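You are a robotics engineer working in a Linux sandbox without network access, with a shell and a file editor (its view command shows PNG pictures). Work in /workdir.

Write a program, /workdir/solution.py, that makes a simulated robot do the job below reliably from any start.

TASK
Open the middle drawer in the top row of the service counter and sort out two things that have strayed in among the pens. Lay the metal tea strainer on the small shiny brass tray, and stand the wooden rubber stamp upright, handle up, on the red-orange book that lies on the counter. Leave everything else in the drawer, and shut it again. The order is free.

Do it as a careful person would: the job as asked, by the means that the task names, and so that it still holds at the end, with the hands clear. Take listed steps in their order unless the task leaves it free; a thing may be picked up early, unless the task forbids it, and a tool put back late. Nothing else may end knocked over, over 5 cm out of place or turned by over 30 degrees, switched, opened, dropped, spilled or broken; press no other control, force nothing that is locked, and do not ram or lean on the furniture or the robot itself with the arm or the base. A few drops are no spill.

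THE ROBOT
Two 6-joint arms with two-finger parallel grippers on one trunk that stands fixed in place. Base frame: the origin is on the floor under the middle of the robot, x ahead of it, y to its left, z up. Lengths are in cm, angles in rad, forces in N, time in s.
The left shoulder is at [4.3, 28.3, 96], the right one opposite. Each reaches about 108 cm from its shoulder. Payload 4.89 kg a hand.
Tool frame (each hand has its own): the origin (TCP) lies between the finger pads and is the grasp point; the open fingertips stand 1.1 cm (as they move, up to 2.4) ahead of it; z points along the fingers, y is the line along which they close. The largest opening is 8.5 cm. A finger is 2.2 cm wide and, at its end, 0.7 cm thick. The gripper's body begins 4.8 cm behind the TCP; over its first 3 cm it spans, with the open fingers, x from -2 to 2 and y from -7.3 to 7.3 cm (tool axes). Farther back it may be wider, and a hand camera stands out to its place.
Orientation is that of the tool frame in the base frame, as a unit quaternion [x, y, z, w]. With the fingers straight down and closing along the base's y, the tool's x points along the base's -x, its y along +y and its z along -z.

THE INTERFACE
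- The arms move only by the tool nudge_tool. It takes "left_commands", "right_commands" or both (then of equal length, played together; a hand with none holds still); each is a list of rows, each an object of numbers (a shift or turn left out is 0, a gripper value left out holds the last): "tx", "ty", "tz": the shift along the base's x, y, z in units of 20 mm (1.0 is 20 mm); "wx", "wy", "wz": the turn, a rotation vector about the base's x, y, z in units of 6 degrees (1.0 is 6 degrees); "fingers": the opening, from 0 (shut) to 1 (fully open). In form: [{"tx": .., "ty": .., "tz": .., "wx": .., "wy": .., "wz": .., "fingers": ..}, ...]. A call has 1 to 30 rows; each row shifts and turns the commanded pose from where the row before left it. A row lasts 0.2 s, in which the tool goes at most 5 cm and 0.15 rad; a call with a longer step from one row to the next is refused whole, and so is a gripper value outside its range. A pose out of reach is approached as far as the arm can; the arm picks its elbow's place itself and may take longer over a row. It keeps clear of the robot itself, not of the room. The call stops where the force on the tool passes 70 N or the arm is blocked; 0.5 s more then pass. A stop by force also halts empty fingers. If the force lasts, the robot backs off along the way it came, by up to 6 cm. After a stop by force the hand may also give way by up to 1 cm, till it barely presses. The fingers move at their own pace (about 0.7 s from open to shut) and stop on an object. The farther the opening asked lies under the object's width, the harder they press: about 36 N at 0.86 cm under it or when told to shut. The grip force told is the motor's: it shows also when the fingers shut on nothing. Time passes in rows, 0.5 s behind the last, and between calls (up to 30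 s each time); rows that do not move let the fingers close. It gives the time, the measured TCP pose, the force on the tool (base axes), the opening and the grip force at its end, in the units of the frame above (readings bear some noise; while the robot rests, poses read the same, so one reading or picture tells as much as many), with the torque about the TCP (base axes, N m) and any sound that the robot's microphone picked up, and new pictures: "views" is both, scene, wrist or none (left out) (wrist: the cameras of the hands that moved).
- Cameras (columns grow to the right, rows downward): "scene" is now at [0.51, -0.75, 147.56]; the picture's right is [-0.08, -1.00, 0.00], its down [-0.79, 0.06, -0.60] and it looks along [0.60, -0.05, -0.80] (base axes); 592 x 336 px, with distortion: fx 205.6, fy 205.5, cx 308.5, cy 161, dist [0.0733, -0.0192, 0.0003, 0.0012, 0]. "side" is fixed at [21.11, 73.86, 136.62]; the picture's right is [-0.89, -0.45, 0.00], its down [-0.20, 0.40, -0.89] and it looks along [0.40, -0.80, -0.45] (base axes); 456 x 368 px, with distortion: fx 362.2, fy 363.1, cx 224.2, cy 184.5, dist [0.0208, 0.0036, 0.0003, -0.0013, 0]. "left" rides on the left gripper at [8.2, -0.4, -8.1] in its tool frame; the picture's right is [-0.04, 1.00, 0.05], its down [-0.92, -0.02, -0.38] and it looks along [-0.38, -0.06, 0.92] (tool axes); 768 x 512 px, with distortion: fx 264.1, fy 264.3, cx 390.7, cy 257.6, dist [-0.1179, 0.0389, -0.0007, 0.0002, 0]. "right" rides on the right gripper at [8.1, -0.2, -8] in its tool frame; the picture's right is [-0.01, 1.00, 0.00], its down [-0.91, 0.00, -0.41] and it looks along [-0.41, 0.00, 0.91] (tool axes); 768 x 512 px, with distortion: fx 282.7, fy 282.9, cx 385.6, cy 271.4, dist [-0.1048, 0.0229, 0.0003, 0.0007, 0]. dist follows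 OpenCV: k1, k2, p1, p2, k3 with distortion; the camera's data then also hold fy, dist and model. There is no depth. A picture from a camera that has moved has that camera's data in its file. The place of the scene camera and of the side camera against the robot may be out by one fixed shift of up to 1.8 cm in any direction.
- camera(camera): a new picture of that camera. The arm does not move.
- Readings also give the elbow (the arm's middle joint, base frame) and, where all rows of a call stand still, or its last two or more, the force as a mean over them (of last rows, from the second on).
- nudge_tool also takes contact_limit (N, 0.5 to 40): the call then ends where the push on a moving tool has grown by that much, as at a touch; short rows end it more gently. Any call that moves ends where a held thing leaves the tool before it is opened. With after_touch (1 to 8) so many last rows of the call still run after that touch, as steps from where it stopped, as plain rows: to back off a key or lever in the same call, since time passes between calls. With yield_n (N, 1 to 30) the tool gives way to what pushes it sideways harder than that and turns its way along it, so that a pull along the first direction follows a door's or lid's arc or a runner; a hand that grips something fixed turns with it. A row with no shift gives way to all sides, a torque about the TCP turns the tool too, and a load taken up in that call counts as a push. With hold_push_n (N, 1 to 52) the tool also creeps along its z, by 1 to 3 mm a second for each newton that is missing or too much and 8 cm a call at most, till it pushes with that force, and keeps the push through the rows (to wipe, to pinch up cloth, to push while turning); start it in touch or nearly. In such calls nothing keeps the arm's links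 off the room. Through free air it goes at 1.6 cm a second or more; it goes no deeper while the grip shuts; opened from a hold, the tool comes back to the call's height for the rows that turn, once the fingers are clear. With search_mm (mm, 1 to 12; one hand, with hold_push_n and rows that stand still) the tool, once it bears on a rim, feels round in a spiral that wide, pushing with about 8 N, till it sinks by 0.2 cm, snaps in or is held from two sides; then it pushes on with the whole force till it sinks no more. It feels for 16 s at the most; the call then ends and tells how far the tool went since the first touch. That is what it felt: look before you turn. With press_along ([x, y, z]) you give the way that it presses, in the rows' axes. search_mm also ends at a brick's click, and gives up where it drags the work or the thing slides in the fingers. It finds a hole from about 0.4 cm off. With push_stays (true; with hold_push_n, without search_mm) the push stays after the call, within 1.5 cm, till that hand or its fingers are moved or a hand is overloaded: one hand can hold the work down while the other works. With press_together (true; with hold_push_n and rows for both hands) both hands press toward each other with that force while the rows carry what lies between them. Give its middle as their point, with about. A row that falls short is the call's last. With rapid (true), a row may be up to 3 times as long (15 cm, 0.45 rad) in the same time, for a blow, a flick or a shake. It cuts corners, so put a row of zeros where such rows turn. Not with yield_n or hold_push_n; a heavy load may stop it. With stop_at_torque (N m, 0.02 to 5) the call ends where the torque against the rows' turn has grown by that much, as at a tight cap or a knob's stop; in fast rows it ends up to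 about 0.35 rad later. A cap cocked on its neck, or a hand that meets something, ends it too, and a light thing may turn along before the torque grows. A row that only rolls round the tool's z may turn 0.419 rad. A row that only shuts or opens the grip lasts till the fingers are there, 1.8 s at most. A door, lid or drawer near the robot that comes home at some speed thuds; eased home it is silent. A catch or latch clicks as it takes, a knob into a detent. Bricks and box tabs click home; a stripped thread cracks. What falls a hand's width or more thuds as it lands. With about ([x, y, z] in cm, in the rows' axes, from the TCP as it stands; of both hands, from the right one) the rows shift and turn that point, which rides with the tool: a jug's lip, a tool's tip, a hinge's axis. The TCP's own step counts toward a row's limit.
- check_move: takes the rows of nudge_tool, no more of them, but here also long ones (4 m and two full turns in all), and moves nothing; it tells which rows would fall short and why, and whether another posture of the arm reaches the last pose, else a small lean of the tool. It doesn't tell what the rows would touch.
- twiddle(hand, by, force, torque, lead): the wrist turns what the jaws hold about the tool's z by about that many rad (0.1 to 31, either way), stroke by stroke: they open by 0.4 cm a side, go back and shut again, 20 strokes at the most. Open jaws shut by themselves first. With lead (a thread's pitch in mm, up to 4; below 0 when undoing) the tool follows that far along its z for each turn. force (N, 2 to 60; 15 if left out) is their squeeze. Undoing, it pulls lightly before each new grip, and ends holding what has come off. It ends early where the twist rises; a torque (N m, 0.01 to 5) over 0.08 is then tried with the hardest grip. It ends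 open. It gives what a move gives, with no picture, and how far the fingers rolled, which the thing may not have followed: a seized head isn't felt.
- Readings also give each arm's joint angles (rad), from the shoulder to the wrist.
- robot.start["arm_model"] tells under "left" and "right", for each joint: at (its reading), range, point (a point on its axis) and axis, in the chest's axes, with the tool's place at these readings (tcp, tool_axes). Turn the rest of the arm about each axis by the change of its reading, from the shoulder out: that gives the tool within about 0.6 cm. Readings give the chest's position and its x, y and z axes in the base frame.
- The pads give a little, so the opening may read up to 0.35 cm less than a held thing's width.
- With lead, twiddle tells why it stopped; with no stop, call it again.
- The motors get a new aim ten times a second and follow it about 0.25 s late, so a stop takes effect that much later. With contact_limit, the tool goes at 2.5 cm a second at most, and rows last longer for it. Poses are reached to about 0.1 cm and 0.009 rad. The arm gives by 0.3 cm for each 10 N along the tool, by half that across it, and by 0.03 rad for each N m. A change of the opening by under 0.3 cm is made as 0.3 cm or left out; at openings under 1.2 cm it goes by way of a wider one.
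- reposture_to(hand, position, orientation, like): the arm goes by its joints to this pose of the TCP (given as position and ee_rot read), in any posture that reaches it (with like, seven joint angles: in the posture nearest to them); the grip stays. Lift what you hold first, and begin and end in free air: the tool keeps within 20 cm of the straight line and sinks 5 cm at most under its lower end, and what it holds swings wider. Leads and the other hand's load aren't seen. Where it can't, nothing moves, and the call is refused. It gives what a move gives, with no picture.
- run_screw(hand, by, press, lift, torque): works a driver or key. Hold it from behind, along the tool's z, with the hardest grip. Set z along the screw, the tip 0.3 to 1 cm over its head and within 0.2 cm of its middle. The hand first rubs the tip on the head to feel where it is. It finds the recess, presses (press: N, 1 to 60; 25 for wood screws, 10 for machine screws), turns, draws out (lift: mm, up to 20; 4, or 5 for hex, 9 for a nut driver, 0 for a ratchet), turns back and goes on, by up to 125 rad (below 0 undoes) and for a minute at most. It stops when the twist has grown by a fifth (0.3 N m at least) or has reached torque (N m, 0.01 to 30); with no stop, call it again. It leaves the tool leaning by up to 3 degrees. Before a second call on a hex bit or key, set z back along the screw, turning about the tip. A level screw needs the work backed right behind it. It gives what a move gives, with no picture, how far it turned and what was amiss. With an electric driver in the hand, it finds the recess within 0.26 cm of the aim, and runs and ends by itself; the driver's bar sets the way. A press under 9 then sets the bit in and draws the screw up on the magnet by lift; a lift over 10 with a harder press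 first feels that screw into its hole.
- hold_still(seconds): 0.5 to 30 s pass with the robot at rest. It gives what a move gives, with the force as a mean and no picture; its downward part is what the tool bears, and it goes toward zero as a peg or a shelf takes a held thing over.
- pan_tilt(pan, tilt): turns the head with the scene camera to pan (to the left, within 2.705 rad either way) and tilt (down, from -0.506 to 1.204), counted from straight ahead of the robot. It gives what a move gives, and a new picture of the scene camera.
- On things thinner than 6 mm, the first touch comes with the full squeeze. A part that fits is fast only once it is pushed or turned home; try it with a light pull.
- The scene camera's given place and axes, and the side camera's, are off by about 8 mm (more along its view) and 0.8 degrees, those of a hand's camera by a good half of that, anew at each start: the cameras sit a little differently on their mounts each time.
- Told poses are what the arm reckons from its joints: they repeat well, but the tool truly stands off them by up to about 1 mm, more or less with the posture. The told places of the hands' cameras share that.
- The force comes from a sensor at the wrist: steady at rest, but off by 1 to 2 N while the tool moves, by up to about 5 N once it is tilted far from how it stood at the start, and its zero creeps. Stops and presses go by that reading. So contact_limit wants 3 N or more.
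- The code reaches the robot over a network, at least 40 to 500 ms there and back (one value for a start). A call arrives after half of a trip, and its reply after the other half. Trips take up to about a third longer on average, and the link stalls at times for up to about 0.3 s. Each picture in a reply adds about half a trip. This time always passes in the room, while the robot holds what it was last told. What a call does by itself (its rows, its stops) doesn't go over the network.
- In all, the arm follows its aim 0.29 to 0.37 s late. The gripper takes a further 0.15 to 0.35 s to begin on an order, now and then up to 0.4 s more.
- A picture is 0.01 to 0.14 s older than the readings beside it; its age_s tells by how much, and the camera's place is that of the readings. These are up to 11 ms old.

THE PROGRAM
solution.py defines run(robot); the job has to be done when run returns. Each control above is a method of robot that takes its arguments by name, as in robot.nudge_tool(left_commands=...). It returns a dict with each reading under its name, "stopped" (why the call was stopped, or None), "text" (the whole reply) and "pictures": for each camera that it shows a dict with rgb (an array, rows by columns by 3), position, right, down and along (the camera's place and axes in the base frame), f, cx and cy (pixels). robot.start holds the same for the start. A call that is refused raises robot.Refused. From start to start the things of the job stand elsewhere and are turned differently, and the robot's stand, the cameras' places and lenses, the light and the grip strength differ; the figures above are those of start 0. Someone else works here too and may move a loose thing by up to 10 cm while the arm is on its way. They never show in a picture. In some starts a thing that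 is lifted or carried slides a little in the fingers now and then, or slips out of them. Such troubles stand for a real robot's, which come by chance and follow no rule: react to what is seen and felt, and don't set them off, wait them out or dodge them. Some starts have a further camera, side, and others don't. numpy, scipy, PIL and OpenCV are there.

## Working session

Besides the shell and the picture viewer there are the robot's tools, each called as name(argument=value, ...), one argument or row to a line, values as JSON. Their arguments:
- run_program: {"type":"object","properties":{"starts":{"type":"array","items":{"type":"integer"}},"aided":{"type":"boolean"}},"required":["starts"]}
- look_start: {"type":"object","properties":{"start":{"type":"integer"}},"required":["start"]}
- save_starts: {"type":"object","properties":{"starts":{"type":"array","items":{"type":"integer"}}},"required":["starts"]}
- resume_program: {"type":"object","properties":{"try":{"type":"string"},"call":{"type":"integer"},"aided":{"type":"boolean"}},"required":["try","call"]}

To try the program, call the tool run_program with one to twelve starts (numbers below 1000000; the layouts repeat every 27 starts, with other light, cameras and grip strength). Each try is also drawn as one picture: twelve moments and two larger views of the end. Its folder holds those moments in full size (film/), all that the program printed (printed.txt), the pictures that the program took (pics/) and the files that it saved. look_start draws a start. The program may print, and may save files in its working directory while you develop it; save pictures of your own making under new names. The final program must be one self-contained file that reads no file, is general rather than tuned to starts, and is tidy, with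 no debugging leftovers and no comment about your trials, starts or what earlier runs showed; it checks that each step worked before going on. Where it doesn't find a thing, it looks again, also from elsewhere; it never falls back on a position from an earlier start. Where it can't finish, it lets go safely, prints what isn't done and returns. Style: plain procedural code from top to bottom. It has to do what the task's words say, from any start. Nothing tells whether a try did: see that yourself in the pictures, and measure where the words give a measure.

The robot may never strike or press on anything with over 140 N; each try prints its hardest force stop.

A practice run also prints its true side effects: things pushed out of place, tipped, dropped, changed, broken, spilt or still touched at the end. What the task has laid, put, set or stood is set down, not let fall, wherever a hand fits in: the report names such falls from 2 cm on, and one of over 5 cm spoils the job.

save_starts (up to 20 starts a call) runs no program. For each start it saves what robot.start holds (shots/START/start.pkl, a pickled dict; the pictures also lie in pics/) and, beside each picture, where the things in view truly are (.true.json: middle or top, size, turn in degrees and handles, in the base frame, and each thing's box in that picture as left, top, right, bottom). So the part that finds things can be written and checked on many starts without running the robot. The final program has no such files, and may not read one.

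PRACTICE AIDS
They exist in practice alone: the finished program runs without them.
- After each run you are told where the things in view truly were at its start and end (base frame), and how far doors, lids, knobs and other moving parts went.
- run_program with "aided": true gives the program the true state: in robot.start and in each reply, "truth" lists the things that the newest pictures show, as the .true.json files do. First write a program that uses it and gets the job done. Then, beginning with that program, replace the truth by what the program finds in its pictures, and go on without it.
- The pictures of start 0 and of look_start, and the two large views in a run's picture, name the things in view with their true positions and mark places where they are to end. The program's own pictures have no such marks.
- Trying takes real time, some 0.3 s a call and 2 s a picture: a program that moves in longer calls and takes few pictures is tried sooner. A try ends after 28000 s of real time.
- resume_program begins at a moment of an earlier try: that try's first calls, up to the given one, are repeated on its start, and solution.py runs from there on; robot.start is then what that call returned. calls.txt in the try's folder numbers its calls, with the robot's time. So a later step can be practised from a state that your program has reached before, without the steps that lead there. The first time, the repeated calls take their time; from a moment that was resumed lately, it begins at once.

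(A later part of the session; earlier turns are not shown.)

View /workdir/dev/end15.png

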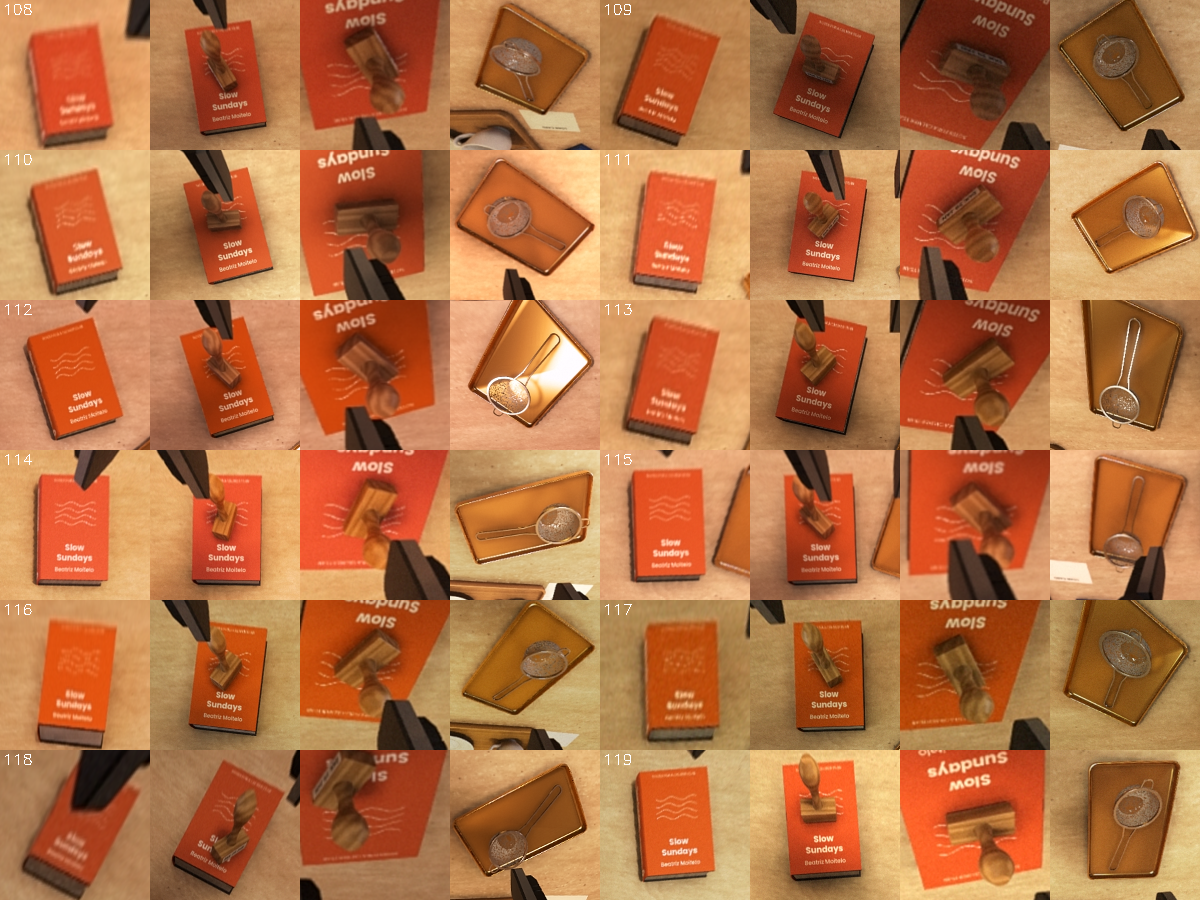

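run_program(
  starts=[120,121,122,123,124,125,126,127,128,129,130,131],
)

```text
start 120: the program ran to its end; ended at 285 s after 189 calls; force stops 0; side effects: none; picture: runs/016_start120/film.png
truly, at the start (base frame, cm): middle top drawer middle [85.3, 4.1, 61.3], slid to 0.0 (shut 0.0, open 40.0); book middle [90.0, 23.8, 85.3], turned -70.0 degrees; brass tray top [80.3, -16.2, 84.6], turned -172.0 degrees; cover of slow sundays middle [90.0, 23.6, 86.6], turned to -0.0 degrees (shut 0.0, open 178.0); brass tray middle [80.3, -16.2, 84.9], turned -172.0 degrees
truly, at the end (base frame, cm): middle top drawer middle [85.3, 4.1, 61.3], slid to 0.0 (shut 0.0, open 40.0); rubber stamp middle [90.0, 23.9, 90.7], turned 80.0 degrees; book middle [90.0, 23.8, 85.3], turned -64.0 degrees; tea strainer middle [80.1, -16.1, 87.0], turned -173.0 degrees; brass tray top [80.3, -16.2, 84.6], turned -172.0 degrees
truly, parts that move: middle top drawer slides from 0 (shut) to 400 (open) mm: 0 at the start, 0 to 393.7 on the way, 0 at the end; cover of slow sundays turns from 0 (shut) to 178 (open) degrees: -0 at the start, -0 to -0 on the way, -0 at the end; towel warmer switch turns from 0 (shut) to 44 (open) degrees: 0 at the start, 0 to 0 on the way, 0 at the end; middle second drawer slides from 0 (shut) to 400 (open) mm: 0 at the start, 0 to 0 on the way, 0 at the end; towel warmer door turns from 0 (shut) to 110 (open) degrees: 0 at the start, 0 to 0 on the way, 0 at the end; lamp button slides from 0 (shut) to 2 (open) mm: -0 at the start, -0 to -0 on the way, -0 at the end; ink pad lid turns from 0 (shut) to 120 (open) degrees: -0 at the start, -0 to -0 on the way, -0 at the end; right top drawer slides from 0 (shut) to 400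 (open) mm: 0 at the start, 0 to 0 on the way, 0 at the end
All done.

start 121: the program ran to its end; ended at 291 s after 185 calls; force stops 0; side effects: none; picture: runs/016_start121/film.png
truly, at the start (base frame, cm): middle top drawer middle [83.8, 2.2, 62.6], slid to 0.0 (shut 0.0, open 40.0); book middle [87.9, 23.0, 86.6], turned -88.0 degrees; brass tray top [76.9, -22.7, 85.8], turned -25.0 degrees; brass tray middle [76.9, -22.7, 86.1], turned -25.0 degrees; cover of slow sundays middle [87.9, 22.9, 87.9], turned to -0.0 degrees (shut 0.0, open 178.0)
truly, at the end (base frame, cm): middle top drawer middle [83.8, 2.2, 62.6], slid to 0.0 (shut 0.0, open 40.0); rubber stamp middle [88.1, 23.1, 91.9], turned -177.0 degrees; book middle [87.9, 23.0, 86.6], turned -73.0 degrees; tea strainer middle [77.0, -22.7, 88.2], turned 157.0 degrees; brass tray top [76.9, -22.7, 85.8], turned -25.0 degrees
truly, parts that move: middle top drawer slides from 0 (shut) to 400 (open) mm: 0 at the start, 0 to 393.4 on the way, 0 at the end; cover of slow sundays turns from 0 (shut) to 178 (open) degrees: -0 at the start, -0 to -0 on the way, -0 at the end; towel warmer door turns from 0 (shut) to 110 (open) degrees: 0 at the start, 0 to 0 on the way, 0 at the end; middle second drawer slides from 0 (shut) to 400 (open) mm: 0 at the start, 0 to 0 on the way, 0 at the end; lamp button slides from 0 (shut) to 2 (open) mm: -0 at the start, -0 to -0 on the way, -0 at the end; right top drawer slides from 0 (shut) to 400 (open) mm: 0 at the start, 0 to 0 on the way, 0 at the end; towel warmer switch turns from 0 (shut) to 44 (open) degrees: 0 at the start, 0 to 0 on the way, 0 at the end
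All done.

start 122: the program ran to its end; ended at 334 s after 206 calls; force stops 0; side effects: none; picture: runs/016_start122/film.png
truly, at the start (base frame, cm): middle top drawer middle [78.7, 9.0, 61.3], slid to 7.73 (shut 0.0, open 40.0); rubber stamp middle [83.4, 16.7, 61.5], turned -140.0 degrees; book middle [93.4, 27.7, 85.4], turned -78.0 degrees; tea strainer middle [85.2, -1.2, 60.0], turned -177.0 degrees; brass tray top [80.3, -8.6, 84.6], turned 6.0 degrees; brass tray middle [80.3, -8.6, 84.9], turned 6.0 degrees
truly, at the end (base frame, cm): middle top drawer middle [86.4, 9.7, 61.3], slid to 0.0 (shut 0.0, open 40.0); rubber stamp middle [93.8, 27.7, 90.7], turned -138.0 degrees; book middle [93.4, 27.7, 85.4], turned -57.0 degrees; tea strainer middle [80.2, -8.8, 87.0], turned -173.0 degrees; brass tray top [80.3, -8.6, 84.6], turned 6.0 degrees
truly, parts that move: middle top drawer slides from 0 (shut) to 400 (open) mm: 77.3 at the start, -0 to 393.2 on the way, 0 at the end; cover of slow sundays turns from 0 (shut) to 178 (open) degrees: -0 at the start, -0 to -0 on the way, -0 at the end; middle second drawer slides from 0 (shut) to 400 (open) mm: 0 at the start, 0 to 0 on the way, 0 at the end; towel warmer door turns from 0 (shut) to 110 (open) degrees: 0 at the start, 0 to 0 on the way, 0 at the end; towel warmer switch turns from 0 (shut) to 44 (open) degrees: 0 at the start, 0 to 0 on the way, 0 at the end; lamp button slides from 0 (shut) to 2 (open) mm: -0 at the start, -0 to -0 on the way, -0 at the end; ink pad lid turns from 0 (shut) to 120 (open) degrees: -0 at the start, -0 to -0 on the way, -0 at the end; right top drawer slides from 0 (shut) to 400 (open) mm: 0 at the start, 0 to 0 on the way, 0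 at the end
All done.

start 123: the program ran to its end; ended at 278 s after 194 calls; force stops 0; side effects: none; picture: runs/016_start123/film.png
truly, at the start (base frame, cm): middle top drawer middle [86.9, -15.1, 61.2], slid to 0.0 (shut 0.0, open 40.0); book middle [98.2, 0.3, 85.2], turned -86.0 degrees; brass tray top [80.0, -32.2, 84.4], turned -31.0 degrees; brass tray middle [80.0, -32.2, 84.7], turned -31.0 degrees
truly, at the end (base frame, cm): middle top drawer middle [86.9, -15.1, 61.2], slid to 0.0 (shut 0.0, open 40.0); rubber stamp middle [98.2, 0.2, 90.5], turned 78.0 degrees; book middle [98.2, 0.3, 85.2], turned -91.0 degrees; tea strainer middle [79.6, -31.9, 86.8], turned -31.0 degrees; brass tray top [80.0, -32.2, 84.4], turned -31.0 degrees
truly, parts that move: middle top drawer slides from 0 (shut) to 400 (open) mm: 0 at the start, 0 to 390.9 on the way, 0 at the end; cover of slow sundays turns from 0 (shut) to 178 (open) degrees: -0 at the start, -0 to -0 on the way, -0 at the end; middle second drawer slides from 0 (shut) to 400 (open) mm: 0 at the start, 0 to 0 on the way, 0 at the end; towel warmer door turns from 0 (shut) to 110 (open) degrees: 0 at the start, 0 to 0 on the way, 0 at the end; towel warmer switch turns from 0 (shut) to 44 (open) degrees: 0 at the start, 0 to 0 on the way, 0 at the end; ink pad lid turns from 0 (shut) to 120 (open) degrees: -0 at the start, -0 to -0 on the way, -0 at the end; right top drawer slides from 0 (shut) to 400 (open) mm: 0 at the start, 0 to 0 on the way, 0 at the end; left top drawer slides from 0 (shut) to 400 (open) mm: 0 at the start, 0 to 0 on the way, 0 at the end
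All done.

start 124: the program ran to its end; ended at 402 s after 230 calls; force stops 0; side effects: none; picture: runs/016_start124/film.png
truly, at the start (base frame, cm): middle top drawer middle [82.2, 1.6, 61.9], slid to 0.0 (shut 0.0, open 40.0); book middle [87.7, 20.5, 85.9], turned -99.0 degrees; brass tray top [90.6, -3.2, 85.2], turned -48.0 degrees; cover of slow sundays middle [87.7, 20.4, 87.2], turned to -0.0 degrees (shut 0.0, open 178.0); cap middle [63.8, 35.2, 65.9], turned -87.0 degrees; scent bottle middle [71.8, 35.7, 62.3], turned -87.0 degrees; scent bottle middle [63.8, 35.2, 62.3], turned -87.0 degrees
truly, at the end (base frame, cm): middle top drawer middle [82.2, 1.6, 61.9], slid to 0.0 (shut 0.0, open 40.0); rubber stamp middle [87.6, 20.3, 91.3], turned -39.0 degrees; book middle [87.7, 20.5, 85.9], turned -103.0 degrees; tea strainer middle [90.9, -3.2, 87.5], turned 133.0 degrees; brass tray top [90.6, -3.2, 85.2], turned -48.0 degrees
truly, parts that move: middle top drawer slides from 0 (shut) to 400 (open) mm: 0 at the start, 0 to 392.4 on the way, 0 at the end; cover of slow sundays turns from 0 (shut) to 178 (open) degrees: -0 at the start, -0 to -0 on the way, -0 at the end; towel warmer door turns from 0 (shut) to 110 (open) degrees: 0 at the start, 0 to 0 on the way, 0 at the end; middle second drawer slides from 0 (shut) to 400 (open) mm: 0 at the start, 0 to 0 on the way, 0 at the end; right top drawer slides from 0 (shut) to 400 (open) mm: 61.3 at the start, 61.3 to 61.3 on the way, 61.3 at the end; ink pad lid turns from 0 (shut) to 120 (open) degrees: -0 at the start, -0 to -0 on the way, -0 at the end; towel warmer switch turns from 0 (shut) to 44 (open) degrees: 0 at the start, 0 to 0 on the way, 0 at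 the end; left top drawer slides from 0 (shut) to 400 (open) mm: 76 at the start, 76 to 76 on the way, 76 at the end
All done.

start 125: the program ran to its end; ended at 284 s after 187 calls; force stops 0; side effects: none; picture: runs/016_start125/film.png
truly, at the start (base frame, cm): middle top drawer middle [87.6, -4.2, 61.3], slid to 0.0 (shut 0.0, open 40.0); book middle [93.9, 14.7, 85.3], turned -91.0 degrees; brass tray top [82.9, -15.9, 84.6], turned -49.0 degrees; brass tray middle [82.9, -15.9, 84.9], turned -49.0 degrees
truly, at the end (base frame, cm): middle top drawer middle [87.6, -4.2, 61.3], slid to 0.0 (shut 0.0, open 40.0); rubber stamp middle [94.0, 14.7, 90.7], turned 0.0 degrees; book middle [93.9, 14.7, 85.3], turned -85.0 degrees; tea strainer middle [82.7, -16.3, 86.9], turned 134.0 degrees; brass tray top [82.9, -15.9, 84.6], turned -49.0 degrees
truly, parts that move: middle top drawer slides from 0 (shut) to 400 (open) mm: 0 at the start, 0 to 394 on the way, 0 at the end; cover of slow sundays turns from 0 (shut) to 178 (open) degrees: -0 at the start, -0 to -0 on the way, -0 at the end; lamp button slides from 0 (shut) to 2 (open) mm: -0 at the start, -0 to -0 on the way, -0 at the end; middle second drawer slides from 0 (shut) to 400 (open) mm: 0 at the start, 0 to 0 on the way, 0 at the end; towel warmer door turns from 0 (shut) to 110 (open) degrees: 0 at the start, 0 to 0 on the way, 0 at the end; towel warmer switch turns from 0 (shut) to 44 (open) degrees: 0 at the start, 0 to 0 on the way, 0 at the end; ink pad lid turns from 0 (shut) to 120 (open) degrees: -0 at the start, -0 to -0 on the way, -0 at the end; right top drawer slides from 0 (shut) to 400 (open) mm: 0 at the start, 0 to 0 on the way, 0 at the end
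All done.

start 126: the program ran to its end; ended at 327 s after 180 calls; force stops 0; side effects: none; picture: runs/016_start126/film.png
truly, at the start (base frame, cm): middle top drawer middle [85.9, 8.2, 62.3], slid to 0.0 (shut 0.0, open 40.0); book middle [91.1, 27.6, 86.3], turned -68.0 degrees; brass tray top [93.9, -1.7, 85.6], turned 161.0 degrees; cover of slow sundays middle [91.1, 27.5, 87.6], turned to -0.0 degrees (shut 0.0, open 178.0)
truly, at the end (base frame, cm): middle top drawer middle [85.9, 8.2, 62.3], slid to 0.0 (shut 0.0, open 40.0); rubber stamp middle [91.1, 27.7, 91.7], turned -143.0 degrees; book middle [91.1, 27.6, 86.3], turned -65.0 degrees; tea strainer middle [94.1, -1.9, 88.0], turned 161.0 degrees; brass tray top [93.9, -1.7, 85.6], turned 161.0 degrees
truly, parts that move: middle top drawer slides from 0 (shut) to 400 (open) mm: 0 at the start, 0 to 391.8 on the way, 0 at the end; cover of slow sundays turns from 0 (shut) to 178 (open) degrees: -0 at the start, -0 to -0 on the way, -0 at the end; towel warmer door turns from 0 (shut) to 110 (open) degrees: 0 at the start, 0 to 0 on the way, 0 at the end; middle second drawer slides from 0 (shut) to 400 (open) mm: 0 at the start, 0 to 0 on the way, 0 at the end; towel warmer switch turns from 0 (shut) to 44 (open) degrees: 0 at the start, 0 to 0 on the way, 0 at the end; lamp button slides from 0 (shut) to 2 (open) mm: -0 at the start, -0 to -0 on the way, -0 at the end; ink pad lid turns from 0 (shut) to 120 (open) degrees: -0 at the start, -0 to -0 on the way, -0 at the end; left top drawer slides from 0 (shut) to 400 (open) mm: 0 at the start, 0 to 0 on the way, 0 at the end
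All done.

start 127: the program ran to its end; ended at 305 s after 189 calls; force stops 0; side effects: none; picture: runs/016_start127/film.png
truly, at the start (base frame, cm): middle top drawer middle [74.0, -10.3, 62.2], slid to 4.67 (shut 0.0, open 40.0); rubber stamp middle [64.2, -13.1, 62.3], turned 37.0 degrees; book middle [89.8, 9.7, 86.2], turned -100.0 degrees; brass tray top [78.9, -44.5, 85.4], turned 105.0 degrees; brass tray middle [78.9, -44.5, 85.7], turned 105.0 degrees; cover of slow sundays middle [89.8, 9.5, 87.5], turned to -0.0 degrees (shut 0.0, open 178.0); teacup middle [99.1, -52.4, 88.7], turned -127.0 degrees
truly, at the end (base frame, cm): middle top drawer middle [78.7, -10.8, 62.2], slid to 0.0 (shut 0.0, open 40.0); rubber stamp middle [89.5, 9.5, 91.5], turned 150.0 degrees; book middle [89.8, 9.7, 86.2], turned -112.0 degrees; tea strainer middle [78.8, -45.0, 87.8], turned 106.0 degrees; brass tray top [78.9, -44.5, 85.4], turned 105.0 degrees
truly, parts that move: middle top drawer slides from 0 (shut) to 400 (open) mm: 46.7 at the start, -0 to 392.2 on the way, 0 at the end; cover of slow sundays turns from 0 (shut) to 178 (open) degrees: -0 at the start, -0 to -0 on the way, -0 at the end; middle second drawer slides from 0 (shut) to 400 (open) mm: 0 at the start, 0 to 0 on the way, 0 at the end; towel warmer door turns from 0 (shut) to 110 (open) degrees: 0 at the start, 0 to 0 on the way, 0 at the end; towel warmer switch turns from 0 (shut) to 44 (open) degrees: 0 at the start, 0 to 0 on the way, 0 at the end; ink pad lid turns from 0 (shut) to 120 (open) degrees: -0 at the start, -0 to -0 on the way, -0 at the end; right top drawer slides from 0 (shut) to 400 (open) mm: 60.3 at the start, 60.3 to 60.3 on the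 way, 60.3 at the end; left top drawer slides from 0 (shut) to 400 (open) mm: 0 at the start, 0 to 0 on the way, 0 at the end
All done.

start 128: the program ran to its end; ended at 300 s after 186 calls; force stops 0; side effects: none; picture: runs/016_start128/film.png
truly, at the start (base frame, cm): middle top drawer middle [88.2, -6.8, 61.8], slid to 0.0 (shut 0.0, open 40.0); book middle [95.7, 11.2, 85.8], turned -71.0 degrees; brass tray top [86.2, -29.5, 85.0], turned 19.0 degrees
truly, at the end (base frame, cm): middle top drawer middle [88.2, -6.8, 61.8], slid to 0.0 (shut 0.0, open 40.0); rubber stamp middle [95.9, 11.3, 91.1], turned -11.0 degrees; book middle [95.7, 11.2, 85.8], turned -55.0 degrees; tea strainer middle [86.3, -29.5, 87.4], turned 19.0 degrees; brass tray top [86.2, -29.5, 85.0], turned 19.0 degrees
truly, parts that move: middle top drawer slides from 0 (shut) to 400 (open) mm: 0 at the start, 0 to 393.9 on the way, 0 at the end; cover of slow sundays turns from 0 (shut) to 178 (open) degrees: -0 at the start, -0 to -0 on the way, -0 at the end; middle second drawer slides from 0 (shut) to 400 (open) mm: 0 at the start, 0 to 0 on the way, 0 at the end; towel warmer door turns from 0 (shut) to 110 (open) degrees: 0 at the start, 0 to 0 on the way, 0 at the end; towel warmer switch turns from 0 (shut) to 44 (open) degrees: 0 at the start, 0 to 0 on the way, 0 at the end; right top drawer slides from 0 (shut) to 400 (open) mm: 0 at the start, 0 to 0 on the way, 0 at the end
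All done.

start 129: the program ran to its end; ended at 369 s after 210 calls; force stops 0; side effects: none; picture: runs/016_start129/film.png
truly, at the start (base frame, cm): middle top drawer middle [80.6, 6.6, 62.6], slid to 2.87 (shut 0.0, open 40.0); book middle [91.1, 29.2, 86.6], turned -75.0 degrees; brass tray top [94.2, -2.4, 85.9], turned -43.0 degrees
truly, at the end (base frame, cm): middle top drawer middle [83.4, 6.9, 62.6], slid to 0.0 (shut 0.0, open 40.0); rubber stamp middle [91.3, 29.2, 92.0], turned 74.0 degrees; book middle [91.1, 29.2, 86.6], turned -59.0 degrees; tea strainer middle [94.2, -2.2, 88.2], turned 137.0 degrees; brass tray top [94.2, -2.4, 85.9], turned -43.0 degrees
truly, parts that move: middle top drawer slides from 0 (shut) to 400 (open) mm: 28.7 at the start, -0 to 394 on the way, 0 at the end; cover of slow sundays turns from 0 (shut) to 178 (open) degrees: -0 at the start, -0 to -0 on the way, -0 at the end; towel warmer door turns from 0 (shut) to 110 (open) degrees: 0 at the start, 0 to 0 on the way, 0 at the end; middle second drawer slides from 0 (shut) to 400 (open) mm: 0 at the start, 0 to 0 on the way, 0 at the end; left top drawer slides from 0 (shut) to 400 (open) mm: 51.3 at the start, 51.3 to 51.3 on the way, 51.3 at the end; lamp button slides from 0 (shut) to 2 (open) mm: -0 at the start, -0 to -0 on the way, -0 at the end; ink pad lid turns from 0 (shut) to 120 (open) degrees: -0 at the start, -0 to -0 on the way, -0 at the end; towel warmer switch turns from 0 (shut) to 44 (open) degrees: 0 at the start, 0 to 0 on the way, 0 at the end
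The strainer slipped out of the fingers.
All done.

start 130: the program ran to its end; ended at 300 s after 184 calls; force stops 0; side effects: none; picture: runs/016_start130/film.png
truly, at the start (base frame, cm): middle top drawer middle [84.6, -5.9, 63.0], slid to 4.14 (shut 0.0, open 40.0); book middle [97.0, 11.0, 87.0], turned -93.0 degrees; tea strainer middle [90.8, -19.4, 61.6], turned -150.0 degrees; brass tray top [87.5, -37.6, 86.2], turned 117.0 degrees; brass tray middle [87.5, -37.6, 86.5], turned 117.0 degrees; cover of slow sundays middle [97.0, 10.8, 88.3], turned to -0.0 degrees (shut 0.0, open 178.0)
truly, at the end (base frame, cm): middle top drawer middle [88.8, -5.8, 63.0], slid to 0.0 (shut 0.0, open 40.0); rubber stamp middle [97.1, 10.9, 92.3], turned -172.0 degrees; book middle [97.0, 11.0, 87.0], turned -82.0 degrees; tea strainer middle [87.5, -37.6, 88.6], turned 117.0 degrees; brass tray top [87.5, -37.6, 86.2], turned 117.0 degrees
truly, parts that move: middle top drawer slides from 0 (shut) to 400 (open) mm: 41.4 at the start, -0 to 392.2 on the way, 0 at the end; cover of slow sundays turns from 0 (shut) to 178 (open) degrees: -0 at the start, -0 to -0 on the way, -0 at the end; lamp button slides from 0 (shut) to 2 (open) mm: -0 at the start, -0 to -0 on the way, -0 at the end; middle second drawer slides from 0 (shut) to 400 (open) mm: 48.7 at the start, 48.7 to 48.7 on the way, 48.7 at the end; towel warmer door turns from 0 (shut) to 110 (open) degrees: 0 at the start, 0 to 0 on the way, 0 at the end; towel warmer switch turns from 0 (shut) to 44 (open) degrees: 0 at the start, 0 to 0 on the way, 0 at the end; right top drawer slides from 0 (shut) to 400 (open) mm: 0 at the start, 0 to 0 on the way, 0 at the end
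All done.

start 131: the program ran to its end; ended at 292 s after 185 calls; force stops 0; side effects: none; picture: runs/016_start131/film.png
truly, at the start (base frame, cm): middle top drawer middle [83.3, 2.5, 62.6], slid to 0.0 (shut 0.0, open 40.0); book middle [91.8, 22.0, 86.7], turned -84.0 degrees; brass tray top [73.7, -9.8, 85.9], turned 160.0 degrees; brass tray middle [73.7, -9.8, 86.2], turned 160.0 degrees; cover of slow sundays middle [91.8, 21.8, 88.0], turned to -0.0 degrees (shut 0.0, open 178.0)
truly, at the end (base frame, cm): middle top drawer middle [83.3, 2.5, 62.6], slid to 0.0 (shut 0.0, open 40.0); rubber stamp middle [92.1, 21.9, 92.0], turned -146.0 degrees; book middle [91.8, 22.0, 86.7], turned -70.0 degrees; tea strainer middle [73.6, -9.9, 88.3], turned 159.0 degrees; brass tray top [73.7, -9.8, 85.9], turned 160.0 degrees
truly, parts that move: middle top drawer slides from 0 (shut) to 400 (open) mm: 0 at the start, 0 to 393.5 on the way, 0 at the end; cover of slow sundays turns from 0 (shut) to 178 (open) degrees: -0 at the start, -0 to -0 on the way, -0 at the end; towel warmer door turns from 0 (shut) to 110 (open) degrees: 0 at the start, 0 to 0 on the way, 0 at the end; middle second drawer slides from 0 (shut) to 400 (open) mm: 0 at the start, 0 to 0 on the way, 0 at the end; towel warmer switch turns from 0 (shut) to 44 (open) degrees: 0 at the start, 0 to 0 on the way, 0 at the end; left top drawer slides from 0 (shut) to 400 (open) mm: 0 at the start, 0 to 0 on the way, 0 at the end
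All done.
```

```bash
cd /workdir && head -c 600 runs/016_start124/calls.txt; echo; for s in 124 122; do ls runs/016_start$s/pics | grep png | sed 's/.png//' | tr '\n' ' '; echo; done; python3 - <<'E'
import cv2,glob,numpy as np,os
fs=sorted(glob.glob('runs/016_start124/pics/*_left.png')+glob.glob('runs/016_start124/pics/*_right.png'))[14:]
t=[]
for f in fs:
    im=cv2.resize(cv2.imread(f),(210,140),interpolation=cv2.INTER_AREA); cv2.putText(im,os.path.basename(f)[:5],(2,12),0,0.45,(255,255,255),1); t.append(im)
while len(t)%7: t.append(0*t[0])
cv2.imwrite('dev/m0.png',np.vstack([np.hstack(t[i:i+7]) for i in range(0,len(t),7)]))
E
```

```text
1 1.4 s nudge_tool
2 4.6 s nudge_tool
3 6.2 s nudge_tool
4 9.0 s nudge_tool
5 10.4 s pan_tilt
6 10.9 s camera
7 11.6 s camera
8 12.2 s camera
9 13.5 s check_move
10 15.7 s nudge_tool
11 16.2 s check_move
12 19.6 s nudge_tool
13 20.0 s camera
14 20.5 s check_move
15 24.4 s nudge_tool
16 24.7 s camera
17 25.3 s check_move
18 28.0 s nudge_tool
19 28.4 s camera
20 28.9 s check_move
21 31.9 s nudge_tool
22 32.4 s camera
23 33.8 s check_move
24 37.0 s nudge_tool
25 37.5 s check_move
26 41.5 s nudge_tool
27 41.9 s camera
28 42.5 s check_move
29 46.3 s nudge_tool
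30 46.7 s camera
31 47.3 s check_move

000_left 000_right 000_scene 000_side 006_scene 007_scene 008_left 009_right 015_left 019_left 022_left 026_left 032_right 036_right 040_right 043_right 047_right 051_right 079_right 082_right 086_right 089_right 097_left 100_left 109_left 112_left 115_left 119_left 122_left 134_left 137_left 140_left 144_left 147_left 150_left 154_left 157_left 161_left 164_left 173_left 176_left 179_left 183_left 186_left 189_left 193_left 196_left 199_left 202_left 206_left 217_left 220_left 223_left 226_left 230_left 233_left 236_left 239_left 263_left 266_left 
000_left 000_right 000_scene 000_side 006_scene 007_scene 008_left 009_right 015_left 018_left 022_left 025_left 031_right 035_right 038_right 042_right 045_right 075_left 078_left 081_left 085_left 090_left 093_left 102_left 111_left 115_left 118_left 121_left 125_left 128_left 131_left 135_left 139_left 142_left 150_left 153_left 156_left 160_left 163_left 166_left 169_left 173_left 176_left 187_left 190_left 194_left 197_left 200_left 203_left 207_left 210_left 234_left 237_left 
```

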